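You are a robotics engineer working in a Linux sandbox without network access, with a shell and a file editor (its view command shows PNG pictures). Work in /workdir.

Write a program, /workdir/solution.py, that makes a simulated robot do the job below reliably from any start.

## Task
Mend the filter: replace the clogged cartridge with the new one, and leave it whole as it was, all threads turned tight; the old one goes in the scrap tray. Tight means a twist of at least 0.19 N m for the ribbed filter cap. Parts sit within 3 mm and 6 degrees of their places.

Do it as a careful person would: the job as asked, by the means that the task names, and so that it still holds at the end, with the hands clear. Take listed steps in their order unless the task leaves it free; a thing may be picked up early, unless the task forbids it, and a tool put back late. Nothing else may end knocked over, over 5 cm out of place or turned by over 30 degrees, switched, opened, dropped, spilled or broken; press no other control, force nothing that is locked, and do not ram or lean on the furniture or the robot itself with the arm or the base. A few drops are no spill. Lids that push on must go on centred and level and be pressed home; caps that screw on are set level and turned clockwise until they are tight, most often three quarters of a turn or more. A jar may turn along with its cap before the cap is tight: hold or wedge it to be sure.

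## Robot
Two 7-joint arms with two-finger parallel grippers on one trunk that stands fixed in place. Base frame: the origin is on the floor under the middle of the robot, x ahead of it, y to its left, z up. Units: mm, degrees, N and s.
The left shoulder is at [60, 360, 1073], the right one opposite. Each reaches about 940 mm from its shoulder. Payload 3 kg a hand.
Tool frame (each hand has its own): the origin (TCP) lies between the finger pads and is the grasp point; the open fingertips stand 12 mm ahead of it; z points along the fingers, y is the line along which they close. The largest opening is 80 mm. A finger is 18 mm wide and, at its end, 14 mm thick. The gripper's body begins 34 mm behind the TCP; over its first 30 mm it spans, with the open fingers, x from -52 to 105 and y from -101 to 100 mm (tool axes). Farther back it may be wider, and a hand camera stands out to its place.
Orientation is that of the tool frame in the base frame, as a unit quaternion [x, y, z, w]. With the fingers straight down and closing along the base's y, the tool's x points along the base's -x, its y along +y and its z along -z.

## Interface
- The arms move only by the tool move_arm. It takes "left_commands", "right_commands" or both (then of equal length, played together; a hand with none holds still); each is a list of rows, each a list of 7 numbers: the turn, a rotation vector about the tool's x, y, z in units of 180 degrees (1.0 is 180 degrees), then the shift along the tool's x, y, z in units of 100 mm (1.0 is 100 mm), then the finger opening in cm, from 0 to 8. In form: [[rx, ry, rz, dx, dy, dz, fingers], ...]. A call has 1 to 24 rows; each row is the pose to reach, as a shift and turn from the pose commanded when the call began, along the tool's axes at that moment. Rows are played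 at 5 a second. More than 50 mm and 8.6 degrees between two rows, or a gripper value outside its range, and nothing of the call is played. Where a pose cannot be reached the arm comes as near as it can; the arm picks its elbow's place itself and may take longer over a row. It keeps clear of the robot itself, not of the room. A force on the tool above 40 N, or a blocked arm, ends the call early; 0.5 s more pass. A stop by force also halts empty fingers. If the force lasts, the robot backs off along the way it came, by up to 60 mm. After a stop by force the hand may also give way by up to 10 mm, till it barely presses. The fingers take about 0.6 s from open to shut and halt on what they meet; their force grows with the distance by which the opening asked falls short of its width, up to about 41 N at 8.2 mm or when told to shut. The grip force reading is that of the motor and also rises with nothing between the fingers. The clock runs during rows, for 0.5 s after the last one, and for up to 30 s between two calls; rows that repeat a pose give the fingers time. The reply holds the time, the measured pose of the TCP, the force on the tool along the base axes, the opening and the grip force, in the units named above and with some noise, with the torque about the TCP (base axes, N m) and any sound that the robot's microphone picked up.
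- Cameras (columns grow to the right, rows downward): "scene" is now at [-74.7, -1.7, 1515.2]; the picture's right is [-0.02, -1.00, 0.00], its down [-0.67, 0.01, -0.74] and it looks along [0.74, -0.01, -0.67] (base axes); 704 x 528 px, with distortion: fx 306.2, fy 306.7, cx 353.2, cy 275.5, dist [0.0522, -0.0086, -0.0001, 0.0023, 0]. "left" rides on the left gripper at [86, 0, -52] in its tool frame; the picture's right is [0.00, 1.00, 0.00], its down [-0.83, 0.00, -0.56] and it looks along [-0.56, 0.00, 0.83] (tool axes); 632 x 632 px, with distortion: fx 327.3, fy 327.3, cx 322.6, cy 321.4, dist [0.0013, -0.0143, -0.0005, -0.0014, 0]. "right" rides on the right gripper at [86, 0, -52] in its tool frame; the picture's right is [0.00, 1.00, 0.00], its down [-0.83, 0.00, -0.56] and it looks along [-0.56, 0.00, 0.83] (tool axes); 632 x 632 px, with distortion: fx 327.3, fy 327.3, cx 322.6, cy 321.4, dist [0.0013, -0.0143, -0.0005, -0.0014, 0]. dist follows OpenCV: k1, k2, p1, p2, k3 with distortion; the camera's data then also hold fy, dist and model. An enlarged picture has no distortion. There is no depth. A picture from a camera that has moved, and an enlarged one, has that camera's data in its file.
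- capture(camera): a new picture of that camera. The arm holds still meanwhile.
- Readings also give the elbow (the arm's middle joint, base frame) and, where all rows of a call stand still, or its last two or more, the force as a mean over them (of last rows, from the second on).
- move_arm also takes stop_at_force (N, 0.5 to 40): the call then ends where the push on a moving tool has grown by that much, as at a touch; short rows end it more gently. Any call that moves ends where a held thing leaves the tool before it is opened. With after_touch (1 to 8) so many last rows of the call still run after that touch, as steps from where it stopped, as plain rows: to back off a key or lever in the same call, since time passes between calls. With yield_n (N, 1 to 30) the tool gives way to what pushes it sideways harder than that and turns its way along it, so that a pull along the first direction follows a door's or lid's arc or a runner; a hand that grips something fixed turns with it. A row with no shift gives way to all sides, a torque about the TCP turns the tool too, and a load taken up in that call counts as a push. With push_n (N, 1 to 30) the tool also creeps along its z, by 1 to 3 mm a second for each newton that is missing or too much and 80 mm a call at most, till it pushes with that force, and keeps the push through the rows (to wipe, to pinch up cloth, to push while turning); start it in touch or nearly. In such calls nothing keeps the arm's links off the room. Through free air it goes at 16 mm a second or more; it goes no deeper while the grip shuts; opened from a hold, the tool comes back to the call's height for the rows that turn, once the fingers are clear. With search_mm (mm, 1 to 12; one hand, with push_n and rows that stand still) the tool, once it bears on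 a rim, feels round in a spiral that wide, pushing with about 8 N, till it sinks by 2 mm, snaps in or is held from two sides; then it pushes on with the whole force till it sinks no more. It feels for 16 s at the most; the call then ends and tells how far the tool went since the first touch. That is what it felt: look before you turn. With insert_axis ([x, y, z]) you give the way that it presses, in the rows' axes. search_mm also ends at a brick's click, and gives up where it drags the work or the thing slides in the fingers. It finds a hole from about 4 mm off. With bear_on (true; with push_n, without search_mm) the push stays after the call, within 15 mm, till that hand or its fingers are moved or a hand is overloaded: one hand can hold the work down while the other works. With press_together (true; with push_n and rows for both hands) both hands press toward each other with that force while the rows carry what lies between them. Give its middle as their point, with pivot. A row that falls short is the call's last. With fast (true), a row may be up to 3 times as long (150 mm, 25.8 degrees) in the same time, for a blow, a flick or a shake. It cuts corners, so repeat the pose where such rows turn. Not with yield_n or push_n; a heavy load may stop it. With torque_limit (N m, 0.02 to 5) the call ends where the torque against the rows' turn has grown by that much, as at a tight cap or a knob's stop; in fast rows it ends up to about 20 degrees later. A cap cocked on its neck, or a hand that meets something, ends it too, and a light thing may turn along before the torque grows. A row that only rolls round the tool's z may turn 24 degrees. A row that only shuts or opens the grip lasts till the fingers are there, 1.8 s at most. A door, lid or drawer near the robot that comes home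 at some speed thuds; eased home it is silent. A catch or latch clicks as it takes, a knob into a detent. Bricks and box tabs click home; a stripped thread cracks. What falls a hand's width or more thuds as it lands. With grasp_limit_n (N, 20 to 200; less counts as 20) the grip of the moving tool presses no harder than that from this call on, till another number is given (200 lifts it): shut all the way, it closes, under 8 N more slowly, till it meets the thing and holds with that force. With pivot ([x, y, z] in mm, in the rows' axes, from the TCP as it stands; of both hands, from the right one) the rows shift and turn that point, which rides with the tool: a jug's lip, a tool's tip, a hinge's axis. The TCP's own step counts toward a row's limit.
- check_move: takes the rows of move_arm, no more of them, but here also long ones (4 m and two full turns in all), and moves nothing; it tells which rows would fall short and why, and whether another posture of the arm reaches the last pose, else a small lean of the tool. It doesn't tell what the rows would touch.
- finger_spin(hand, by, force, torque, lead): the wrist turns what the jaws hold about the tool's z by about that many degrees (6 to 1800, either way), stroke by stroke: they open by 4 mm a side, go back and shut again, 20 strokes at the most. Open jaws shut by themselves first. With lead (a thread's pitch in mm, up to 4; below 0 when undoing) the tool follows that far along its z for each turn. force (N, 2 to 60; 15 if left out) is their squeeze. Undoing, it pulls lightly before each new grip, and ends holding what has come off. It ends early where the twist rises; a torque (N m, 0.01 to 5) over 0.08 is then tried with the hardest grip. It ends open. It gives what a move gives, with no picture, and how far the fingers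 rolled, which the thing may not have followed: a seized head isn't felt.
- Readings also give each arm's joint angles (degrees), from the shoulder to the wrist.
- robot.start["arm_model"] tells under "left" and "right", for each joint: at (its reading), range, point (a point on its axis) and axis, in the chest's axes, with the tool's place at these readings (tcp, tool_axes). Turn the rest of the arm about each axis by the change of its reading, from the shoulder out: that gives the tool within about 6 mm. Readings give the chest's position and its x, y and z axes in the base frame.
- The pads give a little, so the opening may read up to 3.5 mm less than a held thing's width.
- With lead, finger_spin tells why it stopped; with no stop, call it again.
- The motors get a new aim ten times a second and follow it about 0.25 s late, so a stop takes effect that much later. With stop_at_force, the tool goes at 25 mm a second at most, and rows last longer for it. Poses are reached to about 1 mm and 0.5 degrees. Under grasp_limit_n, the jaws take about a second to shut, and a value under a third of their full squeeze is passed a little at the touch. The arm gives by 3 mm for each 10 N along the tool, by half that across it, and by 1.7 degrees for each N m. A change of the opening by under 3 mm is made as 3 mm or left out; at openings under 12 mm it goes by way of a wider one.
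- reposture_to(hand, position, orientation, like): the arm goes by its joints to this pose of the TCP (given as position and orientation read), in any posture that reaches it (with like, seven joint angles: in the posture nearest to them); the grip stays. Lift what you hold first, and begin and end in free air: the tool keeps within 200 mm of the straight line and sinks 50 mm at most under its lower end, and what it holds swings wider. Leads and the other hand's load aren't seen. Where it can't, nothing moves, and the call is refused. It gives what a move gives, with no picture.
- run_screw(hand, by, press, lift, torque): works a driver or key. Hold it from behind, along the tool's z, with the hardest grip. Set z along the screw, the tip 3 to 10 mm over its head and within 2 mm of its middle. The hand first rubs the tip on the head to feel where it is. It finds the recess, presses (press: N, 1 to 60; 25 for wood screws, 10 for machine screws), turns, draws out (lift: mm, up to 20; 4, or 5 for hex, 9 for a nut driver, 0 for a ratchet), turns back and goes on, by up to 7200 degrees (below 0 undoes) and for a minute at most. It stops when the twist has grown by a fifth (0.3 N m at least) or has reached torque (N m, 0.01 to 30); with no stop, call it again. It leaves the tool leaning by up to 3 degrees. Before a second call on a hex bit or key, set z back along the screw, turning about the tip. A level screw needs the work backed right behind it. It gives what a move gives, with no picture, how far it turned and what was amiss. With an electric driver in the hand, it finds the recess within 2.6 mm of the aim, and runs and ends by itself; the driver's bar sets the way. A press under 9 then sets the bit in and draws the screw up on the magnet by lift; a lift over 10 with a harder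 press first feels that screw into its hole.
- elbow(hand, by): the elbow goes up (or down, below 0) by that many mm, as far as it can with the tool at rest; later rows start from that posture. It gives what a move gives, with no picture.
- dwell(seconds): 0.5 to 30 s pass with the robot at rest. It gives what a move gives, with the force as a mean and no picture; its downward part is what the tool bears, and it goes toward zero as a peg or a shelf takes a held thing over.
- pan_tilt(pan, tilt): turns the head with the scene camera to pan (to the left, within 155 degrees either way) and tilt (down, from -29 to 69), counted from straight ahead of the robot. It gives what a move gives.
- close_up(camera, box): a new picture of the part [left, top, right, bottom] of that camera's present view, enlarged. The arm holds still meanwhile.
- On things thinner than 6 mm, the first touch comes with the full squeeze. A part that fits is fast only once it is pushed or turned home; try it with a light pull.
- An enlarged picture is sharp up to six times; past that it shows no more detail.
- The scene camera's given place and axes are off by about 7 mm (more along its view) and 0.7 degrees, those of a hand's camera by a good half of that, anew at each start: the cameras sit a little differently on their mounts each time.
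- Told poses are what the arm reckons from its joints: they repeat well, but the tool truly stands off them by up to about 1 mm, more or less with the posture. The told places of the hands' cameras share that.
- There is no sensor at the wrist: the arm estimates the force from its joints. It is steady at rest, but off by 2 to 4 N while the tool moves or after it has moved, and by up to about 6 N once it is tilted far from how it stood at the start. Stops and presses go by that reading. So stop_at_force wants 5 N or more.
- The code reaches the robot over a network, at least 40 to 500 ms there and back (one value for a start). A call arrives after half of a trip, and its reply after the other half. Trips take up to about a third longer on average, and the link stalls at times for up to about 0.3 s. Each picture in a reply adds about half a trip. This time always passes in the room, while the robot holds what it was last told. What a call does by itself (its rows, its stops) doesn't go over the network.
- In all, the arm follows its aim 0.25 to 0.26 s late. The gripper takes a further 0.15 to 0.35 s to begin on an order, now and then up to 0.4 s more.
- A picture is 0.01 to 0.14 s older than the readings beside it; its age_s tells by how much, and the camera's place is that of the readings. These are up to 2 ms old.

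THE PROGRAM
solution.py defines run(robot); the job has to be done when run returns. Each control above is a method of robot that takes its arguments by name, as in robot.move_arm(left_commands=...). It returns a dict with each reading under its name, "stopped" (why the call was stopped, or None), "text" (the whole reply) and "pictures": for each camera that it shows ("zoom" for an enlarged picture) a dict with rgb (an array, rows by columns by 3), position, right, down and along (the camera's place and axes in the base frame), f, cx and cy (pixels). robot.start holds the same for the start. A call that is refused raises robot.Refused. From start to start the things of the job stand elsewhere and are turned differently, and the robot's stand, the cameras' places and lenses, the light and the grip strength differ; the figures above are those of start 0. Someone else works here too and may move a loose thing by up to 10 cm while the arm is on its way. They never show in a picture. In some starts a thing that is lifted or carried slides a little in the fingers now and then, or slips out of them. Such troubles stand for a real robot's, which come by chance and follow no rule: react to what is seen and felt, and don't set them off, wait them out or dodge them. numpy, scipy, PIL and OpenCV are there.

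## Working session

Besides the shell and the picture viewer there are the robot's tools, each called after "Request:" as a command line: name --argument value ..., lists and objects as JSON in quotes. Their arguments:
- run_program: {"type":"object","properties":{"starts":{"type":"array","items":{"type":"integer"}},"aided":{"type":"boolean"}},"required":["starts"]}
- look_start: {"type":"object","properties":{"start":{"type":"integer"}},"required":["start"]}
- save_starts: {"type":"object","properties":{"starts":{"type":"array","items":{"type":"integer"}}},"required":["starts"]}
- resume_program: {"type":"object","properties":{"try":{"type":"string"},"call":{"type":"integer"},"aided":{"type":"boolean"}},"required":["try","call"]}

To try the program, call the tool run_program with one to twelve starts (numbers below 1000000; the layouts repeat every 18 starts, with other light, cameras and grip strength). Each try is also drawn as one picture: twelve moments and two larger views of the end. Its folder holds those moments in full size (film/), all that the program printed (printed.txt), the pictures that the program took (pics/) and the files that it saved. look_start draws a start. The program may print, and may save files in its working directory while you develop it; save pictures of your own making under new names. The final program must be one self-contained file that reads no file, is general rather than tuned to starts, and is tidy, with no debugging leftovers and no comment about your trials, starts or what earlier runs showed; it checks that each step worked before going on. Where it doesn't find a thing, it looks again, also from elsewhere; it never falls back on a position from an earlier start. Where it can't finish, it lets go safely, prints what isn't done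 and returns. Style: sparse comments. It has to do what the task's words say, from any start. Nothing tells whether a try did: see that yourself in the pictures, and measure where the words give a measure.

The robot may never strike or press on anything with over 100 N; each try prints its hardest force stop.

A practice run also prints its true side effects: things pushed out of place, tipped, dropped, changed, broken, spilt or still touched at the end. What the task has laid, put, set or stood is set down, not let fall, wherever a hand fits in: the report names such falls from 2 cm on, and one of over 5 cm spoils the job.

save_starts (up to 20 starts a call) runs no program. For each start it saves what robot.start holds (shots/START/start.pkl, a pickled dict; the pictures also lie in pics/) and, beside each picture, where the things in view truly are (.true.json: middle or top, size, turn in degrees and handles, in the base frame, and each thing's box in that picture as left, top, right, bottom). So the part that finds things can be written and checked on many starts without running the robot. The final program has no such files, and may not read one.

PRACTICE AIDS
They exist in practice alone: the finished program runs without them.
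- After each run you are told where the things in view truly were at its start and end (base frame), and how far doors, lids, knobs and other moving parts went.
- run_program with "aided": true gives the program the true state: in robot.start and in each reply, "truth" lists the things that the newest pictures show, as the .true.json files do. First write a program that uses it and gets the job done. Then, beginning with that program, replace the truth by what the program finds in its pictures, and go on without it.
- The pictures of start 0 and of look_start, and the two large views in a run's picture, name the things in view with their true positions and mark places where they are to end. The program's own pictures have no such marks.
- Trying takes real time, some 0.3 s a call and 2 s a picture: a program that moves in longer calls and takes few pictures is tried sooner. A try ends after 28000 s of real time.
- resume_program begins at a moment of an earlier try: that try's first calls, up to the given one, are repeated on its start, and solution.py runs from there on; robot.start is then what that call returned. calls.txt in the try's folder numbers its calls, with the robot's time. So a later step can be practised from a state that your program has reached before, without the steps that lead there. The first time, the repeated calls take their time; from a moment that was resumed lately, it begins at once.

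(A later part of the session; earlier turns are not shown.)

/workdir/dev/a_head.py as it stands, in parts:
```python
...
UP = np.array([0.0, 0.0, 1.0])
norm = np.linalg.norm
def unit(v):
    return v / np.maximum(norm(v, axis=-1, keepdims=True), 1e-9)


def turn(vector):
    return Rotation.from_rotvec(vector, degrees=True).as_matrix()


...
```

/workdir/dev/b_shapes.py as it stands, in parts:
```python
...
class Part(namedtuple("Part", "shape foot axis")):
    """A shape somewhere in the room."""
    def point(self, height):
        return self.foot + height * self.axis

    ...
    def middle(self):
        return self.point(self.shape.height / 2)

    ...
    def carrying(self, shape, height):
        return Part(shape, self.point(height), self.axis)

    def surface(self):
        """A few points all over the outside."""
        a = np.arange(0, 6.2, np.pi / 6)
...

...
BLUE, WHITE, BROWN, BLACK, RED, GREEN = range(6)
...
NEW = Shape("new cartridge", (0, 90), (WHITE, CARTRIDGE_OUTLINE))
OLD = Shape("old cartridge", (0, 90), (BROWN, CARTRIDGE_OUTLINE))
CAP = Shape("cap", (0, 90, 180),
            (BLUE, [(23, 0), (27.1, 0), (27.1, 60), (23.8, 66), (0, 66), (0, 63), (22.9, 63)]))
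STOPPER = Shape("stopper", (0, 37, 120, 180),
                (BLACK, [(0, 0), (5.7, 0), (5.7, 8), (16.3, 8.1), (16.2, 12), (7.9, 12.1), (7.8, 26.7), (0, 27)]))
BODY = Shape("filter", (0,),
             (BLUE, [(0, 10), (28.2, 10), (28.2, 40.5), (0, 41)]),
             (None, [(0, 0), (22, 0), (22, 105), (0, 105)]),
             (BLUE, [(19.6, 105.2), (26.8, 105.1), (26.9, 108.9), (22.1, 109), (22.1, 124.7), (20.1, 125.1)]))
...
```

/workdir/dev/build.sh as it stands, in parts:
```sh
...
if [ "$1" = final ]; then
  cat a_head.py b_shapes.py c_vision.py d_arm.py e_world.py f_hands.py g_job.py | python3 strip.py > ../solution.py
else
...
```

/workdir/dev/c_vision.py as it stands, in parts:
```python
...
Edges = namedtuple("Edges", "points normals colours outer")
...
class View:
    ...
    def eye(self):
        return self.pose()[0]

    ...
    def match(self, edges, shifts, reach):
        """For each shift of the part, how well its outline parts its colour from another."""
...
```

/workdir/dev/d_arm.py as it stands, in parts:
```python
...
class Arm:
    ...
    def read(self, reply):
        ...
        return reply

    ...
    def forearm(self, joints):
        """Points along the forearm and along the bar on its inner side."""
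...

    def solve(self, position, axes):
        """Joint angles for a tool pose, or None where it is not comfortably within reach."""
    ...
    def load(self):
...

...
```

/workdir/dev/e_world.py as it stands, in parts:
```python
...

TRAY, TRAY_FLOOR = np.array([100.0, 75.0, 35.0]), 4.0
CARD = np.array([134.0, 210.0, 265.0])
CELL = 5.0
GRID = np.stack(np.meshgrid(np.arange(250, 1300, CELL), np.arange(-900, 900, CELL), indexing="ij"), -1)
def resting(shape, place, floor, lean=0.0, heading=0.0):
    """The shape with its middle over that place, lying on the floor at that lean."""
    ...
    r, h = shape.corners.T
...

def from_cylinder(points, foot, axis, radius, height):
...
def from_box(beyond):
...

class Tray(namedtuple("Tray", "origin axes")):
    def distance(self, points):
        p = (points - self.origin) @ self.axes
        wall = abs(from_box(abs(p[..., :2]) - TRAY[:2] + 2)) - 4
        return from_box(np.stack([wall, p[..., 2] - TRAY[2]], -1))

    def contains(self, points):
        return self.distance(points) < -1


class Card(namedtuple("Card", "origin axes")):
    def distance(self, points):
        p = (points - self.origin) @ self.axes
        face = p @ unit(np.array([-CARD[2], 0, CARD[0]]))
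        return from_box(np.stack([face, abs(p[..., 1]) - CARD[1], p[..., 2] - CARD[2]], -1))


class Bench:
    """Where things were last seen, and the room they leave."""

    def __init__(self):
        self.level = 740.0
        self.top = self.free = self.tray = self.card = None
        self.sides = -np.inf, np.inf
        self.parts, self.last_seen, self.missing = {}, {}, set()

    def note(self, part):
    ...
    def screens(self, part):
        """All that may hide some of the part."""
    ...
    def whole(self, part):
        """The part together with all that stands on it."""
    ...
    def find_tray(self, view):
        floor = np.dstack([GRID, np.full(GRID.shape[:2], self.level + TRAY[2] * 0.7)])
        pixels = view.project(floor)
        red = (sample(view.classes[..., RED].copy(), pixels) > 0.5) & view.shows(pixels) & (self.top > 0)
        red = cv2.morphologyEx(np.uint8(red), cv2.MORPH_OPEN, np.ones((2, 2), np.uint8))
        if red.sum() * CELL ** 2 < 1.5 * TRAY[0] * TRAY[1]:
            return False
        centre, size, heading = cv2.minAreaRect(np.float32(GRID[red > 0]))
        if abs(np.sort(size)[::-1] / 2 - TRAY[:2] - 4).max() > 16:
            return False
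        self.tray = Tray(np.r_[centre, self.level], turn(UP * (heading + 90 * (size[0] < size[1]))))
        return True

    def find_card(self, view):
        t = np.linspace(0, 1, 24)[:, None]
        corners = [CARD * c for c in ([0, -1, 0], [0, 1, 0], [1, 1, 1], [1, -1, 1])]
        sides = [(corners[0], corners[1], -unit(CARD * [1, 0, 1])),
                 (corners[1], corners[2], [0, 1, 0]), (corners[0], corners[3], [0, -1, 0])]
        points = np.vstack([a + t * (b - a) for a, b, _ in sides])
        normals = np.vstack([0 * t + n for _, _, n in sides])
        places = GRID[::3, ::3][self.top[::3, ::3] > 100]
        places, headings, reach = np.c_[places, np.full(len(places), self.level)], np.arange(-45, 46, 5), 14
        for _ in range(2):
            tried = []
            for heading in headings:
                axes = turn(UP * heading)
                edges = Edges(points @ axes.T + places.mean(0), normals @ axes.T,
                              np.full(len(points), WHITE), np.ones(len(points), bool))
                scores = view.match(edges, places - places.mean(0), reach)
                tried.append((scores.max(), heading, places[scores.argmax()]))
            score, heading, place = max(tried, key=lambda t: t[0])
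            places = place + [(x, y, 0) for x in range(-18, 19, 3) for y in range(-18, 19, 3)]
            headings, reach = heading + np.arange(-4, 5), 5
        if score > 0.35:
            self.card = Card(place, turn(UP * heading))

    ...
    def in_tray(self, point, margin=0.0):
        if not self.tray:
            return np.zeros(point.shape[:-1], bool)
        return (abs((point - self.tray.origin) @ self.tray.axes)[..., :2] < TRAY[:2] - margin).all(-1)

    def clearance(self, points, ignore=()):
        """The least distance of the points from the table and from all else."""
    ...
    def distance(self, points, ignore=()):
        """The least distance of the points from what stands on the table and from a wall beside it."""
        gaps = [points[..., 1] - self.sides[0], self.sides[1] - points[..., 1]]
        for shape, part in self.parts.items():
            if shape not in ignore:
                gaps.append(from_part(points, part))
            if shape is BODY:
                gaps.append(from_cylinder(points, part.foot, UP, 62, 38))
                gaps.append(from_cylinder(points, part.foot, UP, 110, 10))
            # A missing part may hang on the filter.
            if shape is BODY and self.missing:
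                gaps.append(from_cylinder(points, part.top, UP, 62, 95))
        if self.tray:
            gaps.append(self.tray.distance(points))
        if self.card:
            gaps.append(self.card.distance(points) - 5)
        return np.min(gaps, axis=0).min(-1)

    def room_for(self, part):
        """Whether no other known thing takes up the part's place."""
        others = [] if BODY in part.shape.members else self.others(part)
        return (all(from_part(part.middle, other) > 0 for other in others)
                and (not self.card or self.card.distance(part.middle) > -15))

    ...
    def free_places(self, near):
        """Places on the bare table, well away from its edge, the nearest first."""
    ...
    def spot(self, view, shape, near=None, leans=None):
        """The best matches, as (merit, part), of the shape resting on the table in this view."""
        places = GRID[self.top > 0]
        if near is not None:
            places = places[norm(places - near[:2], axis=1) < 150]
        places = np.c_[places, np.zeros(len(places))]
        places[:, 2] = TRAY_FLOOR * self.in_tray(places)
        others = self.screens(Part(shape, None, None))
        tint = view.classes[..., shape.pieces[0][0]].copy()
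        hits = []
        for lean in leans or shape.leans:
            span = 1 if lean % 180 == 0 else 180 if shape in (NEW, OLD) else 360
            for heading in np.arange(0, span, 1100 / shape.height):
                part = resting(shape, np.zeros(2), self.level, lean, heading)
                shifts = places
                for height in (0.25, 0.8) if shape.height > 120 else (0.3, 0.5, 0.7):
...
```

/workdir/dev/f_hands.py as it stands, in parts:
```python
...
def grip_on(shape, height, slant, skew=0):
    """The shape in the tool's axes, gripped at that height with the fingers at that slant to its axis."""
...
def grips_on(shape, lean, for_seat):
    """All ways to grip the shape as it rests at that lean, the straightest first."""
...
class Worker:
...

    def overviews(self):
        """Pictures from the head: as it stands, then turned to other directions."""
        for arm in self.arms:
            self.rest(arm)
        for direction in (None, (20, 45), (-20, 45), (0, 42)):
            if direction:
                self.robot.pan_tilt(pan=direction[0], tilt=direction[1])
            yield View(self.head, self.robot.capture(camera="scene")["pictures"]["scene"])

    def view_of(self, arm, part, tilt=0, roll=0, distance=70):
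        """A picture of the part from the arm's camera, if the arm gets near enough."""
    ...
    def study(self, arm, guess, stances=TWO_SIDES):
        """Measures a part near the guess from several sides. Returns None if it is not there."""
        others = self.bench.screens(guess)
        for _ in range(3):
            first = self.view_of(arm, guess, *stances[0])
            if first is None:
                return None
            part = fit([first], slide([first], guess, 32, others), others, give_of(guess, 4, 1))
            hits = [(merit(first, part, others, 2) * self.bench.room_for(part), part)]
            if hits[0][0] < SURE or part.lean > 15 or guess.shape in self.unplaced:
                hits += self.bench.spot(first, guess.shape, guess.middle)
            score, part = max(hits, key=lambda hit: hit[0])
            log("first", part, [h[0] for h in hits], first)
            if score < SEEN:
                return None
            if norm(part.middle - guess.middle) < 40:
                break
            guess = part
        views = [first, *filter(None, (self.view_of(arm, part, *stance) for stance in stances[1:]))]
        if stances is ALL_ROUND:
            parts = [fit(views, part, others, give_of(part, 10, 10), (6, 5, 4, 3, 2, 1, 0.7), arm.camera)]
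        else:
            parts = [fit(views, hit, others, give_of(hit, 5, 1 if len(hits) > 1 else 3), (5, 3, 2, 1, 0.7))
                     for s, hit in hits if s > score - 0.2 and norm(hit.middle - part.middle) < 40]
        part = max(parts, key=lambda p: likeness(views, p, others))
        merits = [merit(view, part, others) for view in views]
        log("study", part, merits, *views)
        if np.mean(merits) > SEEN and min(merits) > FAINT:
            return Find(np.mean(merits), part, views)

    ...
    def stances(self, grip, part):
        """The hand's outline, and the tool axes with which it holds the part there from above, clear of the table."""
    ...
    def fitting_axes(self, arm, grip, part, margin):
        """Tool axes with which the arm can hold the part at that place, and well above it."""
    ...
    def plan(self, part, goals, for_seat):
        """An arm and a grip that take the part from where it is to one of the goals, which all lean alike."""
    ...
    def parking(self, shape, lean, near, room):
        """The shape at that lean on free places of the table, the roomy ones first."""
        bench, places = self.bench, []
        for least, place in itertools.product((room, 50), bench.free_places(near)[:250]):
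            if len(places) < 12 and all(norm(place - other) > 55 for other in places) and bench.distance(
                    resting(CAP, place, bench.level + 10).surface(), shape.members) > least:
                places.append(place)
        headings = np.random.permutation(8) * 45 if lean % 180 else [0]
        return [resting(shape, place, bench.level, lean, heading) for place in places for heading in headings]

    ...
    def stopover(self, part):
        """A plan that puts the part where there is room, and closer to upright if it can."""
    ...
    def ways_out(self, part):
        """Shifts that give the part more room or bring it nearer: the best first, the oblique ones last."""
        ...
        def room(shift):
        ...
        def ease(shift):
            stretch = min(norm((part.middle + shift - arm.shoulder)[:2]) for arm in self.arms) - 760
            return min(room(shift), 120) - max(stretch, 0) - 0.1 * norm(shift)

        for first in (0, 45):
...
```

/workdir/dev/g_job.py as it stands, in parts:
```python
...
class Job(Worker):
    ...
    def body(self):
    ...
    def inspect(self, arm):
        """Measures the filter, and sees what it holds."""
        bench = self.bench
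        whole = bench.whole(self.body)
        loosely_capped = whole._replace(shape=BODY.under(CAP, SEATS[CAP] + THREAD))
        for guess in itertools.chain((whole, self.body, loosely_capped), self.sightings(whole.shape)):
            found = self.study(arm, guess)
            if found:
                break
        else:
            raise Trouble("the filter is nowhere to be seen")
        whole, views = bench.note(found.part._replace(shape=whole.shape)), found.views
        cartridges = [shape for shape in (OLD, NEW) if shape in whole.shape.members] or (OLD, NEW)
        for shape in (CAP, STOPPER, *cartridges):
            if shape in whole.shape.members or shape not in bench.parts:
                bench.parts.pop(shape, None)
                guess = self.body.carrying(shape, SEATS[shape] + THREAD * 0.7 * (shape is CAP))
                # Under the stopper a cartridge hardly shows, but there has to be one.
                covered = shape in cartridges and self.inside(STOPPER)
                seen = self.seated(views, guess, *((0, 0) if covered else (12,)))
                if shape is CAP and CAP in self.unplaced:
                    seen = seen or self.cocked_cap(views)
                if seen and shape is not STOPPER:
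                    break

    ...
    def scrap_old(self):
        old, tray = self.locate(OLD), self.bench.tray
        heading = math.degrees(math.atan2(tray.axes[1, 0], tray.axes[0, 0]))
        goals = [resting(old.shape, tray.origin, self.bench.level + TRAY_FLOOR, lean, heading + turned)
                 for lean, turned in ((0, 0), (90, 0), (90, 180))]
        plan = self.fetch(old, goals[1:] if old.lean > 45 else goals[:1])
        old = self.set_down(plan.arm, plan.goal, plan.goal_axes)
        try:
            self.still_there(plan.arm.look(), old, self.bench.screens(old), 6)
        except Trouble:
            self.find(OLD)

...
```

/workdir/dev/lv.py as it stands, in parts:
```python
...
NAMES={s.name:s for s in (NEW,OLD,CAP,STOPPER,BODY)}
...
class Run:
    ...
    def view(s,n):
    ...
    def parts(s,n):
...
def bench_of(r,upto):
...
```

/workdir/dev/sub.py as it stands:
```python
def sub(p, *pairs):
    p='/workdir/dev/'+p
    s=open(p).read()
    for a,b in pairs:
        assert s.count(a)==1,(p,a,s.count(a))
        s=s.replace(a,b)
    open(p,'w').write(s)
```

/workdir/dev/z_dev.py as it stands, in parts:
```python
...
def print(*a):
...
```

View /tmp/v.png

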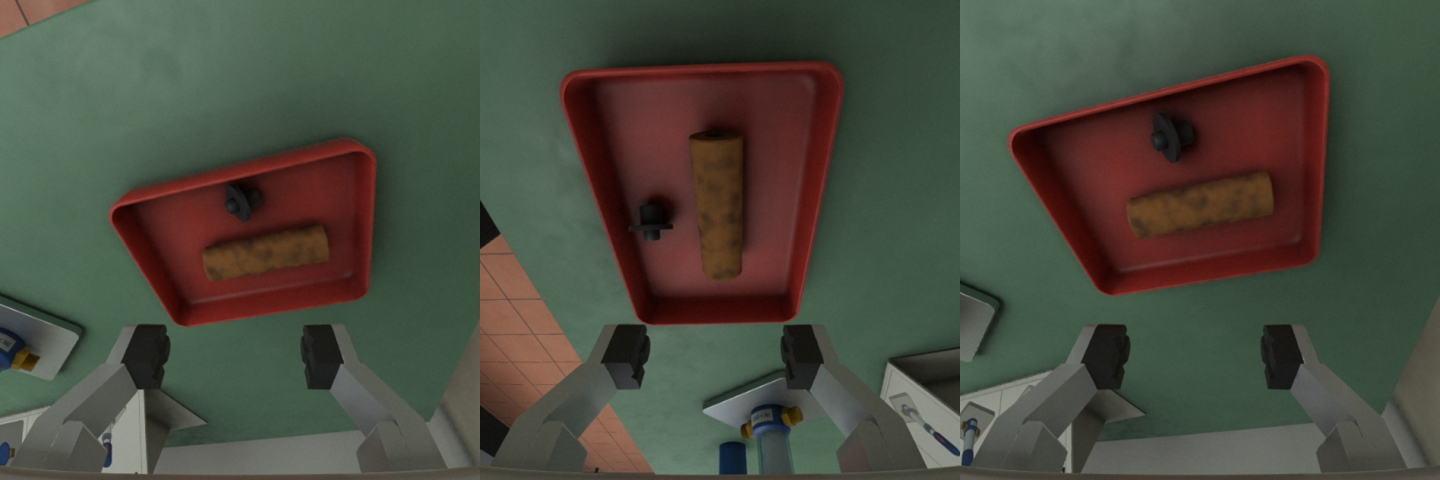

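```bash
cd /workdir; cat /tmp/e7.py | head -20; cat > /tmp/t11.py <<'E'
exec(open('/workdir/dev/lv.py').read())
for f in ('f_hands','g_job'): exec(open(f'/workdir/dev/{f}.py').read())
def log(*a): pass
def world(d,upto):
    r=Run(d)
    class R: start=r.calls[0][2]
    w=Job(R); w.bench=b=bench_of(r,0)
    for tag,n,cam,err,jaws,mem,foot,axis in r.logged:
        if n<=upto and tag in('study','seated','there'):
            sh=NAMES[mem[0][0]]
            if tag=='seated' and sh in (OLD,STOPPER): continue
            b.note(Part(sh,foot,axis))
    return r,w,b
if __name__=='__main__':
    r,w,b=world('/workdir/runs/035_start16',274)
    b.note(resting(CAP,np.array([730.,-330]),b.level))
    for s,p in b.parts.items(): print(s.name,p.middle,p.lean)
    print(b.tray, b.level)
    st=b.parts[STOPPER]
    for lean in (37,60,120,140,180):
        goals=w.parking(STOPPER,lean,np.array([520,st.middle[1]/2]),100)
        grips=[g for g in grips_on(STOPPER,st.lean,False) if goals and len(w.stances(g,goals[0])[1])]
        best=[]
        for g in grips:
            hull,opt=w.stances(g,st)
            if len(opt): best.append(max(b.clearance(st.foot+hull@a.T,{STOPPER}) for a in opt))
        print(lean,len(goals),len(grips),len(best),np.sort(best)[-5:])
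    old=b.parts[OLD]
    for lean in (0,90):
        goals=w.parking(OLD,lean,np.array([520,old.middle[1]/2]),100); best=[]
        for g in grips_on(OLD,90,False):
            hull,opt=w.stances(g,old)
            if len(opt): best.append(max(b.clearance(old.foot+hull@a.T,{OLD}) for a in opt))
        print(lean,len(goals),np.sort(best)[-5:])
    print(list(w.ways_out(st)))
E
python3 /tmp/t11.py
```

```text
exec(open('/workdir/dev/lv.py').read())
for f in ('f_hands','g_job'): exec(open(f'/workdir/dev/{f}.py').read())
import types
rng=np.random.default_rng(int(sys.argv[2])); shape={'s':STOPPER,'n':NEW,'c':CAP,'o':OLD}[sys.argv[1]]
def log(*a): pass
cnt=Counter()
for d in ['019_start100','019_start102','019_start104','018_start7','022_start208','020_start110']:
    r=Run('/workdir/runs/'+d); job=Job(types.SimpleNamespace(start=r.calls[0][2])); job.bench=b=bench_of(r,0)
    T={t['name']:np.array(t['centre']) for t in r.calls[0][2]['truth'] if 'centre' in t}
    b.parts={}; body=b.note(resting(BODY,T['washer filter body'],741))
    if shape in (STOPPER,CAP): b.note(body.carrying(NEW,43))
    if shape is not OLD: b.note(resting(OLD,b.tray.origin,745))
    if shape is not CAP: b.note(resting(CAP,body.foot+[30,-150,0],741))
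    goal=body.carrying(shape,SEATS[shape]); goals=[goal]
    if shape is OLD: goals=[resting(OLD,b.tray.origin,745,90,h) for h in (90,270)]
    n=0; keep=dict(b.parts)
    while n<int(sys.argv[3]):
        place=body.foot+np.r_[rng.normal(0,110,2),0]+[20,40 if shape in (OLD,STOPPER) else -40,0]
        lean=rng.choice(shape.leans[1:]); part=resting(shape,place,741+4*b.in_tray(place),lean,rng.uniform(0,360))
        b.parts.pop(shape,None)
filter [ 789.4  -137.39  802.69] 0.056122600478490124
cap [ 730. -330.  774.] 0.0
old cartridge [725.18 220.22 760.85] 90.5160848614264
stopper [671.95 211.39 757.51] 118.84299765533788
new cartridge [ 789.68 -137.44  837.29] 0.2753117842395569
Tray(origin=array([725., 220., 741.]), axes=array([[ 0., -1.,  0.],
       [ 1.,  0.,  0.],
       [ 0.,  0.,  1.]])) 741.0
37 96 0 0 []
60 96 15 4 [-12.64 -11.8   -4.96  -4.52]
120 96 50 50 [0.99 1.9  2.25 6.44 6.44]
140 96 73 63 [-3.14 -3.01 -3.01 -2.41 -2.29]
180 12 8 3 [-8.41 -5.53 -4.81]
0 12 [ 8.41  8.61  9.16 11.41 11.41]
90 96 [ 8.41  8.61  9.16 11.41 11.41]
[]
```

```bash
cd /workdir; cat > /tmp/t12.py <<'E'
__name__='x'
exec(open('/tmp/t11.py').read())
r,w,b=world('/workdir/runs/035_start16',274)
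b.note(resting(CAP,np.array([730.,-330]),b.level))
print([ (l[0],l[6].round(1)) for l in r.logged if l[0]=='study'][:2])
for n in (173,174,175,176,177,178,179,180):
    if r.calls[n][0]=='capture' and r.calls[n][1]['camera']=='scene': print(n,b.find_tray(r.view(n)),b.tray.origin)
for lev in (740,741,742):
    b.level=lev
    for p in (b.parts[STOPPER],b.parts[OLD]):
        t=time.time(); pl=w.stopover(p); print(lev,p.shape.name,pl and (pl.arm.side,pl.goal.middle,pl.goal.lean,pl.axes[:,2]),time.time()-t)
E
python3 /tmp/t12.py; grep -m3 -e cameras -e study runs/035_start16/log.txt
```

```text
[('study', array([ 789.6, -136.7,  741.5])), ('study', array([ 789.6, -136.7,  741.5]))]
174 True [725. 220. 741.]
740 stopper None 1.207547664642334
740 old cartridge None 1.0408086776733398
741 stopper None 1.139315128326416
741 old cartridge None 1.0184531211853027
742 stopper None 1.0605013370513916
742 old cartridge None 1.0225236415863037
 23   36s study   filter+ [ 790. -137.  804.] 0* [0.73 0.73 0.8  0.73 0.76]
 46   74s study   filter+ [ 789. -137.  803.] 0* [0.74 0.72 0.73 0.71 0.7 ]
 53   85s cameras [ 3.79 -1.02  2.92 -0.35  0.2  -0.19 -2.26 -1.16  9.3   0.01  0.47 -0.2  -0.32  0.3   0.08]
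```

```bash
cd /workdir; cat > /tmp/t12.py <<'E'
__name__='x'
exec(open('/tmp/t11.py').read())
r,w,b=world('/workdir/runs/035_start16',274)
b.note(resting(CAP,np.array([730.,-330]),b.level))
old=b.parts[OLD]; st=b.parts[STOPPER]
print(b.card, b.sides)
for g in list(grips_on(OLD,90,False)):
    for arm in w.arms:
        a=w.fitting_axes(arm,g,old,3)
        if a is not None: print('old ok',arm.side,a[:,2])
goals=w.parking(OLD,0,np.array([520,110.]),100); print([g.middle[:2] for g in goals])
g=grip_on(OLD,97,90); hull,opt=w.stances(g,old)
for a in opt:
    p=old.foot-a@g.foot; q=w.left.solve(p,a)
    print(a[:,2],b.clearance(old.foot+hull@a.T,{OLD}),q, q is not None and b.clearance(w.left.forearm(q)))
E
python3 /tmp/t12.py
```

```text
Card(origin=array([ 985., -216.,  741.]), axes=array([[ 0.98, -0.21,  0.  ],
       [ 0.21,  0.98,  0.  ],
       [ 0.  ,  0.  ,  1.  ]])) [-775.  535.]
old ok left [ 0.   -0.18 -0.98]
old ok left [ 0.   -0.18 -0.98]
old ok left [ 0.   -0.01 -1.  ]
old ok left [-0.    0.16 -0.99]
[array([940., 150.]), array([940., 210.]), array([940., 270.]), array([940., 330.]), array([1000.,  150.]), array([1000.,  210.]), array([1000.,  270.]), array([1000.,  330.]), array([1060.,  150.]), array([1060.,  210.]), array([1060.,  270.]), array([1060.,  330.])]
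[ 0.   -0.01 -1.  ] 11.382644310242654 None False
```

```bash
cd /workdir/dev; python3 - <<'E'
exec(open('sub.py').read())
sub('e_world.py',('''    def contains(self, points):
        return self.distance(points) < -1
''','''    def contains(self, points):
        return self.distance(points) < -1

    def outline(self, eye):
        t, sides = np.linspace(-0.85, 0.85, 20)[:, None], np.r_[np.eye(3)[:2], -np.eye(3)[:2]]
        points = self.origin + np.vstack([TRAY * (side + t * np.cross(UP, side)) for side in sides]) @ self.axes.T
        normals = np.repeat(sides, len(t), 0) @ self.axes.T
        points[:, 2] += TRAY[2] * (((eye - points) * normals).sum(1) < 0)
        return Edges(points, normals, np.full(len(points), RED), np.ones(len(points), bool))

    def fitted(self, views):
        """The tray shifted and turned a little, to where its outline matches best."""
        shifts, tried = np.array(list(itertools.product(range(-15, 16), range(-15, 16), [0]))), []
        for degrees in range(-4, 5):
            tray = self._replace(axes=turn(UP * degrees) @ self.axes)
            scores = sum(view.match(tray.outline(view.eye), shifts, 1.5) for view in views)
            scores -= 0.002 * (norm(shifts, axis=1) + abs(degrees))
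            tried.append((scores.max(), tray._replace(origin=tray.origin + shifts[scores.argmax()])))
        return max(tried, key=lambda t: t[0])[1]
'''))
E
cat > /tmp/t13.py <<'E'
exec(open('/workdir/dev/lv.py').read())
for d in sorted(glob.glob('/workdir/runs/035_start*'))+sorted(glob.glob('/workdir/runs/034_start[3789]')):
    r=Run(d); b=bench_of(r,0); b.level=741; out=[]
    st=[l for l in r.logged if l[0]=='study' and b.in_tray(l[6],-20)]
    for k in range(0,min(len(st),6),2):
        vs=[r.view(l[1]) for l in st[k:k+2]]; t=time.time(); T=b.tray.fitted(vs)
        out.append('%s %.0f'%(T.origin[:2].round(),np.degrees(np.arctan2(T.axes[1,0],T.axes[0,0]))))
    print(d[-11:],b.tray.origin[:2].round(),'%.0f'%np.degrees(np.arctan2(b.tray.axes[1,0],b.tray.axes[0,0])),'->',*out,'%.1fs'%(time.time()-t))
E
python3 /tmp/t13.py
```

```text
/035_start0 [672. 262.] 90 -> [670. 260.] 90 [670. 260.] 90 [670. 260.] 90 0.2s
/035_start1 [620. 270.] 90 -> [620. 260.] 90 [620. 260.] 90 0.1s
035_start10 [668. 370.] 90 -> [670. 360.] 90 [670. 360.] 90 [670. 360.] 90 0.1s
035_start12 [622. 212.] 90 -> [620. 210.] 90 [620. 210.] 90 0.2s
035_start14 [672. 312.] 90 -> [670. 310.] 90 [669. 310.] 90 [670. 310.] 90 0.2s
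035_start15 [617. 220.] 90 -> [621. 210.] 90 [621. 210.] 90 [620. 210.] 90 0.2s
035_start16 [725. 220.] 90 -> [718. 210.] 90 [718. 209.] 90 [719. 210.] 90 0.2s
035_start17 [725. 365.] 90 -> [720. 360.] 90 [720. 360.] 90 [720. 360.] 90 0.2s
/035_start3 [717. 265.] 90 -> [721. 260.] 90 [721. 260.] 90 0.2s
/035_start4 [725. 318.] 90 -> [721. 310.] 90 [721. 310.] 90 [720. 310.] 90 0.2s
/035_start5 [572. 220.] 90 -> [572. 208.] 89 [572. 208.] 89 0.2s
/035_start9 [770. 370.] 90 -> 0.7s
/034_start3 [717. 265.] 90 -> [721. 260.] 90 [722. 260.] 90 [721. 262.] 90 0.2s
/034_start7 [575. 315.] 90 -> [570. 310.] 90 [570. 310.] 90 [570. 310.] 90 0.2s
/034_start8 [622. 218.] 90 -> [620. 210.] 90 [620. 210.] 90 0.2s
/034_start9 [772. 370.] 90 -> [772. 360.] 90 [772. 360.] 90 [772. 361.] 90 0.2s
```

```bash
cd /workdir/dev; python3 - <<'E'
exec(open('sub.py').read())
sub('f_hands.py',('''        views = [first, *filter(None, (self.view_of(arm, part, *stance) for stance in stances[1:]))]
''','''        views = [first, *filter(None, (self.view_of(arm, part, *stance) for stance in stances[1:]))]
        if self.bench.in_tray(part.middle, -60):
            self.bench.tray = self.bench.tray.fitted(views)
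            others = self.bench.screens(guess)
'''),
('''        """The shape at that lean on free places of the table, the roomy ones first."""
        bench, places = self.bench, []
        for least, place in itertools.product((room, 50), bench.free_places(near)[:250]):
            if len(places) < 12 and all(norm(place - other) > 55 for other in places) and bench.distance(
''','''        """The shape at that lean on free places within easy reach, the roomy ones first."""
        bench, places = self.bench, []
        free = [place for place in bench.free_places(near) if self.stretch(place) < 790][:250]
        for (least, count), place in itertools.product(((room, 6), (50, 12), (30, 16)), free):
            if len(places) < count and all(norm(place - other) > 55 for other in places) and bench.distance(
'''),
('''    def overviews(self):
''','''    def stretch(self, point):
        return min(norm(point[:2] - arm.shoulder[:2]) for arm in self.arms)

    def overviews(self):
'''),
('''            stretch = min(norm((part.middle + shift - arm.shoulder)[:2]) for arm in self.arms) - 760
            return min(room(shift), 120) - max(stretch, 0) - 0.1 * norm(shift)
''','''            return min(room(shift), 120) - max(self.stretch(part.middle + shift) - 760, 0) - 0.1 * norm(shift)
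'''))
E
cat > /tmp/t12.py <<'E'
__name__='x'
exec(open('/tmp/t11.py').read())
r,w,b=world('/workdir/runs/035_start16',274)
b.note(resting(CAP,np.array([730.,-330]),b.level))
b.tray=b.tray._replace(origin=np.array([719.,210,741]))
print([g.middle[:2] for g in w.parking(OLD,0,np.array([520,110.]),100)])
for p in (b.parts[STOPPER],b.parts[OLD]):
    t=time.time(); pl=w.stopover(p); print(p.shape.name,pl and (pl.arm.side,pl.goal.middle,pl.goal.lean,pl.axes[:,2]),time.time()-t)
E
python3 /tmp/t12.py; sed -n 20,60p /tmp/e7.py
```

```text
[array([ 640., -480.]), array([ 700., -510.]), array([ 790., -480.]), array([ 640., -540.]), array([ 700., -570.]), array([ 760., -540.]), array([640.,  30.]), array([700.,  30.]), array([610., -30.]), array([ 610., -210.]), array([ 640., -270.]), array([ 640., -390.]), array([760.,  30.]), array([610., 360.]), array([ 640., -330.]), array([ 820., -330.])]
stopper ('left', array([640.  ,  30.  , 754.35]), 119.99999999999999, array([ 0.,  0., -1.])) 0.5132012367248535
old cartridge ('left', array([610.  , -30.  , 795.05]), 0.0, array([ 0.  , -0.35, -0.94])) 0.29015398025512695
        b.parts.pop(shape,None)
        if b.distance(part.point(np.linspace(0,shape.height,5)[:,None])+UP*8)<shape.radius*.8 or b.from_edge(place)<20: continue
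        n+=1; t0=time.time(); s='%s %s lean %d tray %d dbody %d dcard %d:'%(d[-8:],np.int32(part.middle),lean,b.in_tray(place),norm((part.middle-body.foot)[:2]),b.card.distance(part.surface()).min())
        for _ in range(5):
            b.note(part)
            plan=job.plan(part,goals,goals[0].lean<45)
            if plan: s+=' DIRECT'; break
            plan=next(filter(None,map(job.stopover,[part]+[o for o in b.others(part) if not b.in_filter(o) and norm((o.middle-part.middle)[:2])<150])),None)
            if plan and plan.part.shape is not shape:
                s+=' move %s'%plan.part.shape.name; b.note(plan.goal); continue
            if not plan:
                p=next(((way,arm,x) for way,arm in itertools.product(job.ways_out(part)[:6],job.by_nearness(part)) for x in job.pushing_poses(arm,part,way)),None)
                if not p: s+=' NONE(%d ways)'%len(job.ways_out(part)); break
                s+=' push %s %s tilt %d h %d'%(np.int32(p[0][:2]),p[1].side[0],angle(-p[2][2][:,2],UP),p[2][0][2]-741); part=part.shifted(p[0]); continue
            s+=' via %d'%(plan.goal.lean)
            g=plan.goal; l=min(shape.leans,key=lambda l:abs(l-g.lean)); part=resting(shape,g.middle,741,l,math.degrees(math.atan2(g.axis[1],g.axis[0])))
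        b.parts=dict(keep); cnt[('push' in s,s.endswith('DIRECT'))]+=1
        if 'push' in s or not s.endswith('DIRECT'): print(s,'%.0fs'%(time.time()-t0),flush=True)
print(cnt)
```

```bash
cd /workdir; sed -i 's/job.ways_out(part)\[:6\]/job.ways_out(part)/; s/len(job.ways_out(part))/len(list(job.ways_out(part)))/; s/if .push. in s or not s.endswith/if not s.endswith/' /tmp/e7.py; sed -i "s/\['019_start100','019_start102','019_start104','018_start7','022_start208','020_start110'\]/['019_start100','019_start102','019_start104','018_start7','022_start208','020_start110','020_start106','020_start117']/" /tmp/e7.py; (timeout 560 python3 /tmp/e7.py s 1 12 > /tmp/es.txt 2>&1 &  timeout 560 python3 /tmp/e7.py o 1 12 > /tmp/eo.txt 2>&1; wait); cut -c1-200 /tmp/es.txt /tmp/eo.txt
```

```text
start100 [892  33 754] lean 180 tray 0 dbody 154 dcard 34: NONE(6 ways) 53s
start104 [592 166 754] lean 120 tray 0 dbody 130 dcard 246: via 119 via 119 via 119 via 119 via 119 2s
start104 [769  87 754] lean 120 tray 0 dbody 120 dcard 69: push [ 71 108] l tilt 0 h 35 via 119 via 119 via 119 via 119 2s
start104 [833  22 755] lean 37 tray 0 dbody 180 dcard 1: NONE(9 ways) 43s
start208 [920  10 755] lean 37 tray 0 dbody 183 dcard 10: NONE(7 ways) 48s
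start110 [805   8 754] lean 180 tray 0 dbody 135 dcard 90: push [-50   0] l tilt 15 h 34 NONE(2 ways) 43s
start110 [798 -52 754] lean 180 tray 0 dbody 123 dcard 106: NONE(9 ways) 63s
start110 [892  25 754] lean 120 tray 0 dbody 224 dcard 14: NONE(10 ways) 85s
start110 [904  48 754] lean 120 tray 0 dbody 242 dcard 21: NONE(9 ways) 69s
start110 [900   3 755] lean 37 tray 0 dbody 227 dcard 9: NONE(10 ways) 64s
start100 [823  70 757] lean 90 tray 0 dbody 96 dcard 67: NONE(4 ways) 18s
start100 [649 -55 757] lean 90 tray 0 dbody 120 dcard 245: move cap via 0 via 0 via 0 via 0 2s
start102 [ 794 -103  757] lean 90 tray 0 dbody 121 dcard 22: push [-11 -48] r tilt 24 h 41 NONE(0 ways) 1s
start102 [ 803 -138  757] lean 90 tray 0 dbody 117 dcard 9: NONE(2 ways) 8s
start104 [642 147 757] lean 90 tray 0 dbody 95 dcard 195: NONE(0 ways) 0s
start104 [757  56 757] lean 90 tray 0 dbody 102 dcard 64: NONE(0 ways) 0s
start104 [683 140 757] lean 90 tray 0 dbody 93 dcard 139: NONE(0 ways) 0s
8_start7 [485 107 757] lean 90 tray 0 dbody 131 dcard 287: NONE(0 ways) 0s
8_start7 [580  74 757] lean 90 tray 0 dbody 78 dcard 184: NONE(1 ways) 2s
8_start7 [480  -3 757] lean 90 tray 0 dbody 79 dcard 263: NONE(0 ways) 0s
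start208 [ 934 -184  757] lean 90 tray 0 dbody 287 dcard 47: via 0 via 0 via 0 via 0 via 0 2s
start208 [850 111 757] lean 90 tray 0 dbody 141 dcard 54: via 0 via 0 via 0 via 0 via 0 1s
start208 [820  12 757] lean 90 tray 0 dbody 83 dcard 80: move cap NONE(3 ways) 11s
start208 [868 -14 757] lean 90 tray 0 dbody 136 dcard 33: move cap NONE(7 ways) 39s
start208 [842  53 757] lean 90 tray 0 dbody 108 dcard 75: NONE(3 ways) 16s
start110 [ 914 -169  757] lean 90 tray 0 dbody 274 dcard 7: push [-43  24] r tilt 34 h 38 via 89 via 0 via 0 via 0 14s
start110 [799  47 757] lean 90 tray 0 dbody 148 dcard 86: push [-27  41] l tilt 15 h 38 NONE(0 ways) 1s
start110 [ 585 -244  757] lean 90 tray 0 dbody 229 dcard 320: via 0 via 0 via 0 via 0 via 0 2s
start110 [564 -29 757] lean 90 tray 0 dbody 111 dcard 293: push [-17  46] r tilt 0 h 27 NONE(0 ways) 1s
start110 [795  19 757] lean 90 tray 0 dbody 130 dcard 103: push [ -8 129] l tilt 15 h 38 NONE(0 ways) 1s
start110 [628  37 757] lean 90 tray 0 dbody 85 dcard 221: NONE(0 ways) 0s
start110 [858 -49 757] lean 90 tray 0 dbody 183 dcard 22: push [ -6 -49] r tilt 35 h 42 push [ -17 -128] r tilt 25 h 41 via 89 via 0 via 0 27s
start110 [897  11 757] lean 90 tray 0 dbody 226 dcard 16: NONE(9 ways) 40s
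start110 [890  14 757] lean 90 tray 0 dbody 219 dcard 22: NONE(9 ways) 48s
start110 [774 -39 757] lean 90 tray 0 dbody 98 dcard 128: NONE(2 ways) 11s
start106 [866  13 757] lean 90 tray 0 dbody 168 dcard 29: push [27 41] l tilt 35 h 42 NONE(5 ways) 68s
start106 [ 932 -194  757] lean 90 tray 0 dbody 153 dcard 10: move cap NONE(5 ways) 23s
start106 [874 -68 757] lean 90 tray 0 dbody 108 dcard 45: NONE(5 ways) 25s
start106 [913 -34 757] lean 90 tray 0 dbody 160 dcard 11: NONE(7 ways) 33s
start106 [979 155 757] lean 90 tray 0 dbody 348 dcard 97: NONE(7 ways) 48s
start117 [ 935 -174  757] lean 90 tray 0 dbody 144 dcard 58: move cap NONE(5 ways) 31s
start117 [915 -41 757] lean 90 tray 0 dbody 126 dcard 38: NONE(5 ways) 29s
```

```bash
cd /workdir/dev; python3 - <<'E'
exec(open('sub.py').read())
s=open('e_world.py').read()
a=s.index('class Tray('); b=s.index('class Bench:')
s=s[:a]+'''class Slab(namedtuple("Slab", "origin axes")):
    """Something oblong on the table. size: half its length, half its width, and its height."""

    def local(self, points):
        return (points - self.origin) @ self.axes

    def covers(self, points, margin=0.0):
        return (abs(self.local(points))[..., :2] < self.size[:2] - margin).all(-1)

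    def outline(self, eye):
        """The edges of the green table around it."""
        t, sides = np.linspace(-0.8, 0.8, 20)[:, None], np.r_[np.eye(3)[:2], -np.eye(3)[:2]]
        points = self.origin + np.vstack([self.size * (s + t * np.cross(UP, s)) for s in sides]) @ self.axes.T
        inward = -np.repeat(sides, len(t), 0) @ self.axes.T
        points[:, 2] += self.size[2] * (((eye - points) * inward).sum(1) > 0)
        return Edges(points, inward, np.full(len(points), GREEN), np.ones(len(points), bool))

    def fitted(self, views, span, turns):
        """Itself shifted by up to span and turned by one of the angles, as it matches the views best."""
        shifts, tried = np.array(list(itertools.product(range(-span, span + 1), range(-span, span + 1), [0]))), []
        for degrees in turns:
            slab = self._replace(axes=turn(UP * degrees) @ self.axes)
            scores = sum(view.match(slab.outline(view.eye), shifts, 2) for view in views) - 0.002 * norm(shifts, axis=1)
            tried.append((scores.max(), slab._replace(origin=slab.origin + shifts[scores.argmax()])))
        return max(tried, key=lambda t: t[0])[1]


class Plate(Slab):
    size = np.array([80.0, 75.0, 10.0])

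    def distance(self, points):
        return from_box(abs(self.local(points)) - self.size - (3, 3, 0))


class Tray(Slab):
    size, floor = np.array([100.0, 75.0, 35.0]), 4.0

    def distance(self, points):
        p = self.local(points)
        wall = abs(from_box(abs(p[..., :2]) - self.size[:2] + 2)) - 4
        return from_box(np.stack([wall, p[..., 2] - self.size[2]], -1))

    def contains(self, points):
        return self.distance(points) < -1


class Card(Slab):
    """The leaflet, which leans back from its front edge. size: its depth, half its width, and its height."""
    size = np.array([134.0, 210.0, 265.0])

    def distance(self, points):
        p, (depth, width, height) = self.local(points), self.size
        face = p @ unit(np.array([-height, 0, depth]))
        return from_box(np.stack([face, abs(p[..., 1]) - width, p[..., 2] - height], -1)) - 5


'''+s[b:]
open('e_world.py','w').write(s)
sub('e_world.py',('''TRAY, TRAY_FLOOR = np.array([100.0, 75.0, 35.0]), 4.0
CARD = np.array([134.0, 210.0, 265.0])
''',''),
("self.top = self.free = self.tray = self.card = None","self.top = self.free = self.tray = self.card = self.plate = None"),
("self.level + TRAY[2] * 0.7","self.level + Tray.size[2] * 0.7"),
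("1.5 * TRAY[0] * TRAY[1]","1.5 * Tray.size[0] * Tray.size[1]"),
("/ 2 - TRAY[:2] - 4","/ 2 - Tray.size[:2] - 4"),
("[CARD * c for c in","[Card.size * c for c in"),("-unit(CARD * [1, 0, 1])","-unit(Card.size * [1, 0, 1])"),
('''        if not self.tray:
            return np.zeros(point.shape[:-1], bool)
        return (abs((point - self.tray.origin) @ self.tray.axes)[..., :2] < TRAY[:2] - margin).all(-1)
''','''        return self.tray.covers(point, margin) if self.tray else np.zeros(point.shape[:-1], bool)
'''),
('''                gaps.append(from_cylinder(points, part.foot, UP, 110, 10))
''',''),
('''        if self.tray:
            gaps.append(self.tray.distance(points))
        if self.card:
            gaps.append(self.card.distance(points) - 5)
''','''        gaps += [slab.distance(points) for slab in (self.tray, self.card, self.plate) if slab]
'''),
("self.card.distance(part.middle) > -15","self.card.distance(part.middle) > -20"),
('''        places[:, 2] = TRAY_FLOOR * self.in_tray(places)
''','''        places[:, 2] = Tray.floor * self.in_tray(places)
        if self.plate and BODY not in shape.members:
            places[self.plate.covers(places), 2] = Plate.size[2]
'''))
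sub('f_hands.py',("self.bench.tray.fitted(views)","self.bench.tray.fitted(views, 15, sorted(range(-4, 5), key=abs))"))
sub('g_job.py',("self.bench.level + TRAY_FLOOR","self.bench.level + Tray.floor"),
('''        cartridges = [shape for shape in (OLD, NEW)''','''        bench.plate = Plate(whole.foot, np.eye(3)).fitted(views, 0, range(0, 180, 2))
        cartridges = [shape for shape in (OLD, NEW)'''))
E
grep -n "TRAY\|CARD" *.py; awk 'length>120{print FILENAME": "FNR}' [a-g]_*.py
cat > /tmp/t13.py <<'E'
exec(open('/workdir/dev/lv.py').read())
yaw=lambda T:np.degrees(np.arctan2(T.axes[1,0],T.axes[0,0]))%180
import json
for d in sorted(glob.glob('/workdir/runs/035_start*'))+sorted(glob.glob('/workdir/runs/034_start[378]'))+sorted(glob.glob('/workdir/runs/021_start20*')):
    r=Run(d); b=bench_of(r,0); b.level=741; out=[]
    T0={t['name']:t for t in json.load(open('/workdir/shots/%d/pics/000_scene.true.json'%(int(d.split('start')[1])%18)))['things']}
    st=[l for l in r.logged if l[0]=='study' and b.in_tray(l[6],-20)]
    for k in range(0,min(len(st),4),2):
        vs=[r.view(l[1]) for l in st[k:k+2]]; T=b.tray.fitted(vs,15,sorted(range(-4, 5), key=abs))
        out.append('%s %.0f'%((T.origin[:2]-T0['scrap tray']['centre'][:2]).round(),yaw(T)))
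    st=[l for l in r.logged if l[0]=='study' and l[5][0][0]=='filter'][10:]
    ys=[yaw(Plate(st[k][6],np.eye(3)).fitted([r.view(l[1]) for l in st[k:k+2]],0,range(0,180,2))) for k in range(0,min(len(st),14),2)]
    print(d[-11:],*out,((np.array(ys)-T0['washer filter body']['yaw']+90)%180-90).round())
E
python3 /tmp/t13.py
```

```text
/035_start0 [-2.  2.] 90 [-0.  0.] 90 [0. 2. 0. 2. 0. 2. 0.]
/035_start1 [-1.  1.] 90 [-1.  0.] 89 [ 1. -1.  1.  1.  1.  1.  1.]
035_start10 [-0.  1.] 90 [-0.  1.] 90 [0. 2. 0. 0. 0. 0. 0.]
035_start12 [-0.  0.] 90 [-0.  0.] 90 [-1.  1. -1. -1. -1. -1. -1.]
035_start14 [-1.  0.] 90 [-1.  0.] 90 [ 1.  1.  1. -1.  1. -1.  1.]
035_start15 [-1.  1.] 90 [0. 1.] 90 [0. 0. 2. 0. 0. 0. 0.]
035_start16 [-1.  0.] 90 [-1.  0.] 90 [-1.  1. -1.  1. -1.  1.  1.]
035_start17 [-1. -1.] 90 [-1.  0.] 90 [0. 0. 0. 0. 0. 0. 0.]
/035_start3 [-1. -0.] 89 [ 1. -0.] 91 [0. 0. 0. 0. 0. 0. 0.]
/035_start4 [-0.  0.] 91 [-1.  0.] 90 [-1.  1. -1. -1. -1. -1. -1.]
/035_start5 [ 0. -1.] 89 [-0. -1.] 89 [0. 0. 0. 0. 0. 0. 0.]
/035_start9 [-1. -1. -1. -1. -1. -1. -1.]
/034_start3 [0. 1.] 90 [0. 1.] 90 [ 0.  0.  0.  0.  0. -2.  0.]
/034_start7 [-1.  1.] 90 [0. 1.] 90 [-1. -1. -1. -1. -1. -1. -1.]
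/034_start8 [-0. -0.] 90 [-0.  0.] 90 [0. 0. 0. 0. 0. 0. 0.]
21_start200 [0. 2.] 90 [0. 0.] 90 [-1. -1. -1. -1. -1. -1. -1.]
21_start201 [-1.  0.] 90 [-1.  0.] 90 [ 0. -2.  0. -2.  0.  0.  0.]
21_start202 [0. 1.] 90 [0. 0.] 90 [-1. -1. -1.  1. -1. -1. -1.]
21_start203 [-0.  2.] 90 [-2.  2.] 90 [0. 0. 0. 0. 0. 0. 0.]
21_start204 [-1.  0.] 91 [-2. -0.] 90 [0. 0. 0. 0. 0. 0. 0.]
21_start205 [0. 0.] 89 [0. 0.] 90 [-1.  1.  1.  1.  1.  1.  1.]
21_start206 [ 0. -0.] 90 [2. 0.] 91 [0. 0. 0. 0. 0. 0. 0.]
21_start207 [0. 0.] 90 [-2.  0.] 90 [ 1. -1. -1. -1.  1.  1.  1.]
21_start208 [ 0. -0.] 90 [-2. -0.] 90 [0. 0. 0. 2. 0. 0. 0.]
21_start209 [-1.  2.] 90 [0. 2.] 90 [0. 0. 0. 0. 0. 0. 0.]
```

```bash
cd /workdir; python3 - <<'E'
s=open('/tmp/e7.py').read()
s=s.replace("    if shape in (STOPPER,CAP): b.note","    b.plate=Plate(body.foot,turn(UP*[t['yaw'] for t in r.calls[0][2]['truth'] if t['name']=='washer filter body'][0]))\n    if shape in (STOPPER,CAP): b.note")
s=s.replace("741+4*b.in_tray(place),lean","741+4*b.in_tray(place)+10*b.plate.covers(place),lean")
s=s.replace("+UP*8)<shape.radius*.8","+UP*0)<(shape.radius*.9 if shape is not STOPPER else 8)")
s=s.replace("plan=job.plan(part,goals,goals[0].lean<45)","gg=goals if shape is not OLD or part.lean>45 else [resting(OLD,b.tray.origin,745)]; plan=job.plan(part,gg,gg[0].lean<45)")
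s=s.replace("n+=1; t0","if job.stretch(part.middle)>860: continue\n        n+=1; t0")
s=s.replace("dcard %d:'%(","plate %d dcard %d:'%(").replace("b.card.distance(part.surface()).min())","b.plate.covers(place),b.card.distance(part.surface()).min())")
open('/tmp/e7.py','w').write(s)
E
(timeout 570 python3 /tmp/e7.py s 1 12 > /tmp/es.txt 2>&1 &  timeout 570 python3 /tmp/e7.py o 1 12 > /tmp/eo.txt 2>&1; wait); cut -c1-200 /tmp/es.txt /tmp/eo.txt
```

```text
start100 [830   9 754] lean 180 tray 0 dbody 94 plate 0 dcard 84: move cap NONE(7 ways) 61s
start104 [700 169 754] lean 120 tray 0 dbody 125 plate 0 dcard 166: via 119 via 119 via 119 via 119 via 119 3s
start104 [679 188 755] lean 37 tray 0 dbody 139 plate 0 dcard 193: move old cartridge move old cartridge move old cartridge move old cartridge move old cartridge 9s
start104 [757  56 754] lean 120 tray 0 dbody 102 plate 0 dcard 64: push [ 61 114] l tilt 0 h 35 via 119 via 119 via 119 via 119 3s
start106 [ 861 -216  754] lean 180 tray 0 dbody 107 plate 0 dcard 91: move cap push [   0 -130] r tilt 15 h 27 via 119 via 119 via 119 26s
Counter({(False, True): 83, (True, True): 8, (False, False): 3, (True, False): 2})
start104 [675 127 767] lean 90 tray 0 dbody 78 plate 1 dcard 128: NONE(0 ways) 1s
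start104 [607 123 767] lean 90 tray 0 dbody 85 plate 1 dcard 191: NONE(0 ways) 1s
start110 [881 177 757] lean 90 tray 0 dbody 294 plate 0 dcard 112: NONE(2 ways) 12s
Counter({(False, True): 76, (True, True): 17, (False, False): 3})
```

```bash
cd /workdir; cat > /tmp/t14.py <<'E'
exec(open('/workdir/dev/lv.py').read())
for f in ('f_hands','g_job'): exec(open(f'/workdir/dev/{f}.py').read())
import types
def log(*a): pass
d='019_start104'
r=Run('/workdir/runs/'+d); job=Job(types.SimpleNamespace(start=r.calls[0][2])); job.bench=b=bench_of(r,0)
T={t['name']:np.array(t['centre']) for t in r.calls[0][2]['truth'] if 'centre' in t}
b.parts={}; body=b.note(resting(BODY,T['washer filter body'],741)); b.plate=Plate(body.foot,turn(UP*-103))
b.note(body.carrying(NEW,43)); b.note(resting(OLD,b.tray.origin,745)); b.note(resting(CAP,body.foot+[30,-150,0],741))
print(body.foot,b.tray.origin,b.card.origin,b.sides)
part=b.note(resting(STOPPER,np.array([700,169.]),741,120,40))
for k in range(4):
    print([g.middle[:2].round().tolist() for g in job.parking(STOPPER,0,np.array([520,part.middle[1]/2]),100)])
    pl=job.stopover(part); g=pl.goal; print(pl.arm.side,g.middle,g.axis,g.lean)
    l=min(STOPPER.leans,key=lambda l:abs(l-g.lean)); part=b.note(resting(STOPPER,g.middle,741,l,math.degrees(math.atan2(g.axis[1],g.axis[0]))))
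E
python3 /tmp/t14.py
```

```text
[655.  52. 741.] [672.5 312.5 741. ] [ 862. -171.  741.] [-680.  615.]
[[610.0, -240.0], [670.0, -270.0], [610.0, -300.0], [730.0, -300.0], [670.0, -330.0], [610.0, -360.0], [820.0, 150.0], [760.0, -240.0], [730.0, -360.0], [670.0, -390.0], [610.0, -420.0], [730.0, -420.0], [790.0, -60.0], [790.0, -120.0], [790.0, -180.0], [790.0, -300.0]]
left [820.   150.   754.35] [-0.87  0.   -0.5 ] 119.99999999999999
[[610.0, -240.0], [670.0, -270.0], [610.0, -300.0], [730.0, -300.0], [670.0, -330.0], [610.0, -360.0], [820.0, 150.0], [760.0, -240.0], [730.0, -360.0], [670.0, -390.0], [610.0, -420.0], [730.0, -420.0], [790.0, -60.0], [790.0, -120.0], [790.0, -180.0], [790.0, -300.0]]
left [820.   150.   754.35] [-0.   -0.87 -0.5 ] 119.99999999999999
[[610.0, -240.0], [670.0, -270.0], [610.0, -300.0], [730.0, -300.0], [670.0, -330.0], [610.0, -360.0], [820.0, 150.0], [760.0, -240.0], [730.0, -360.0], [670.0, -390.0], [610.0, -420.0], [730.0, -420.0], [790.0, -60.0], [790.0, -120.0], [790.0, -180.0], [790.0, -300.0]]
left [ 610.   -240.    754.35] [-0.61  0.61 -0.5 ] 119.99999999999999
[[610.0, -240.0], [610.0, -300.0], [670.0, -270.0], [610.0, -360.0], [670.0, -330.0], [730.0, -300.0], [730.0, -240.0], [670.0, -390.0], [610.0, -420.0], [730.0, -360.0], [670.0, -450.0], [730.0, -420.0], [790.0, -90.0], [790.0, -210.0], [790.0, -270.0], [790.0, -150.0]]
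left [ 610.   -240.    757.82] [0.87 0.   0.5 ] 59.999999999999986
```

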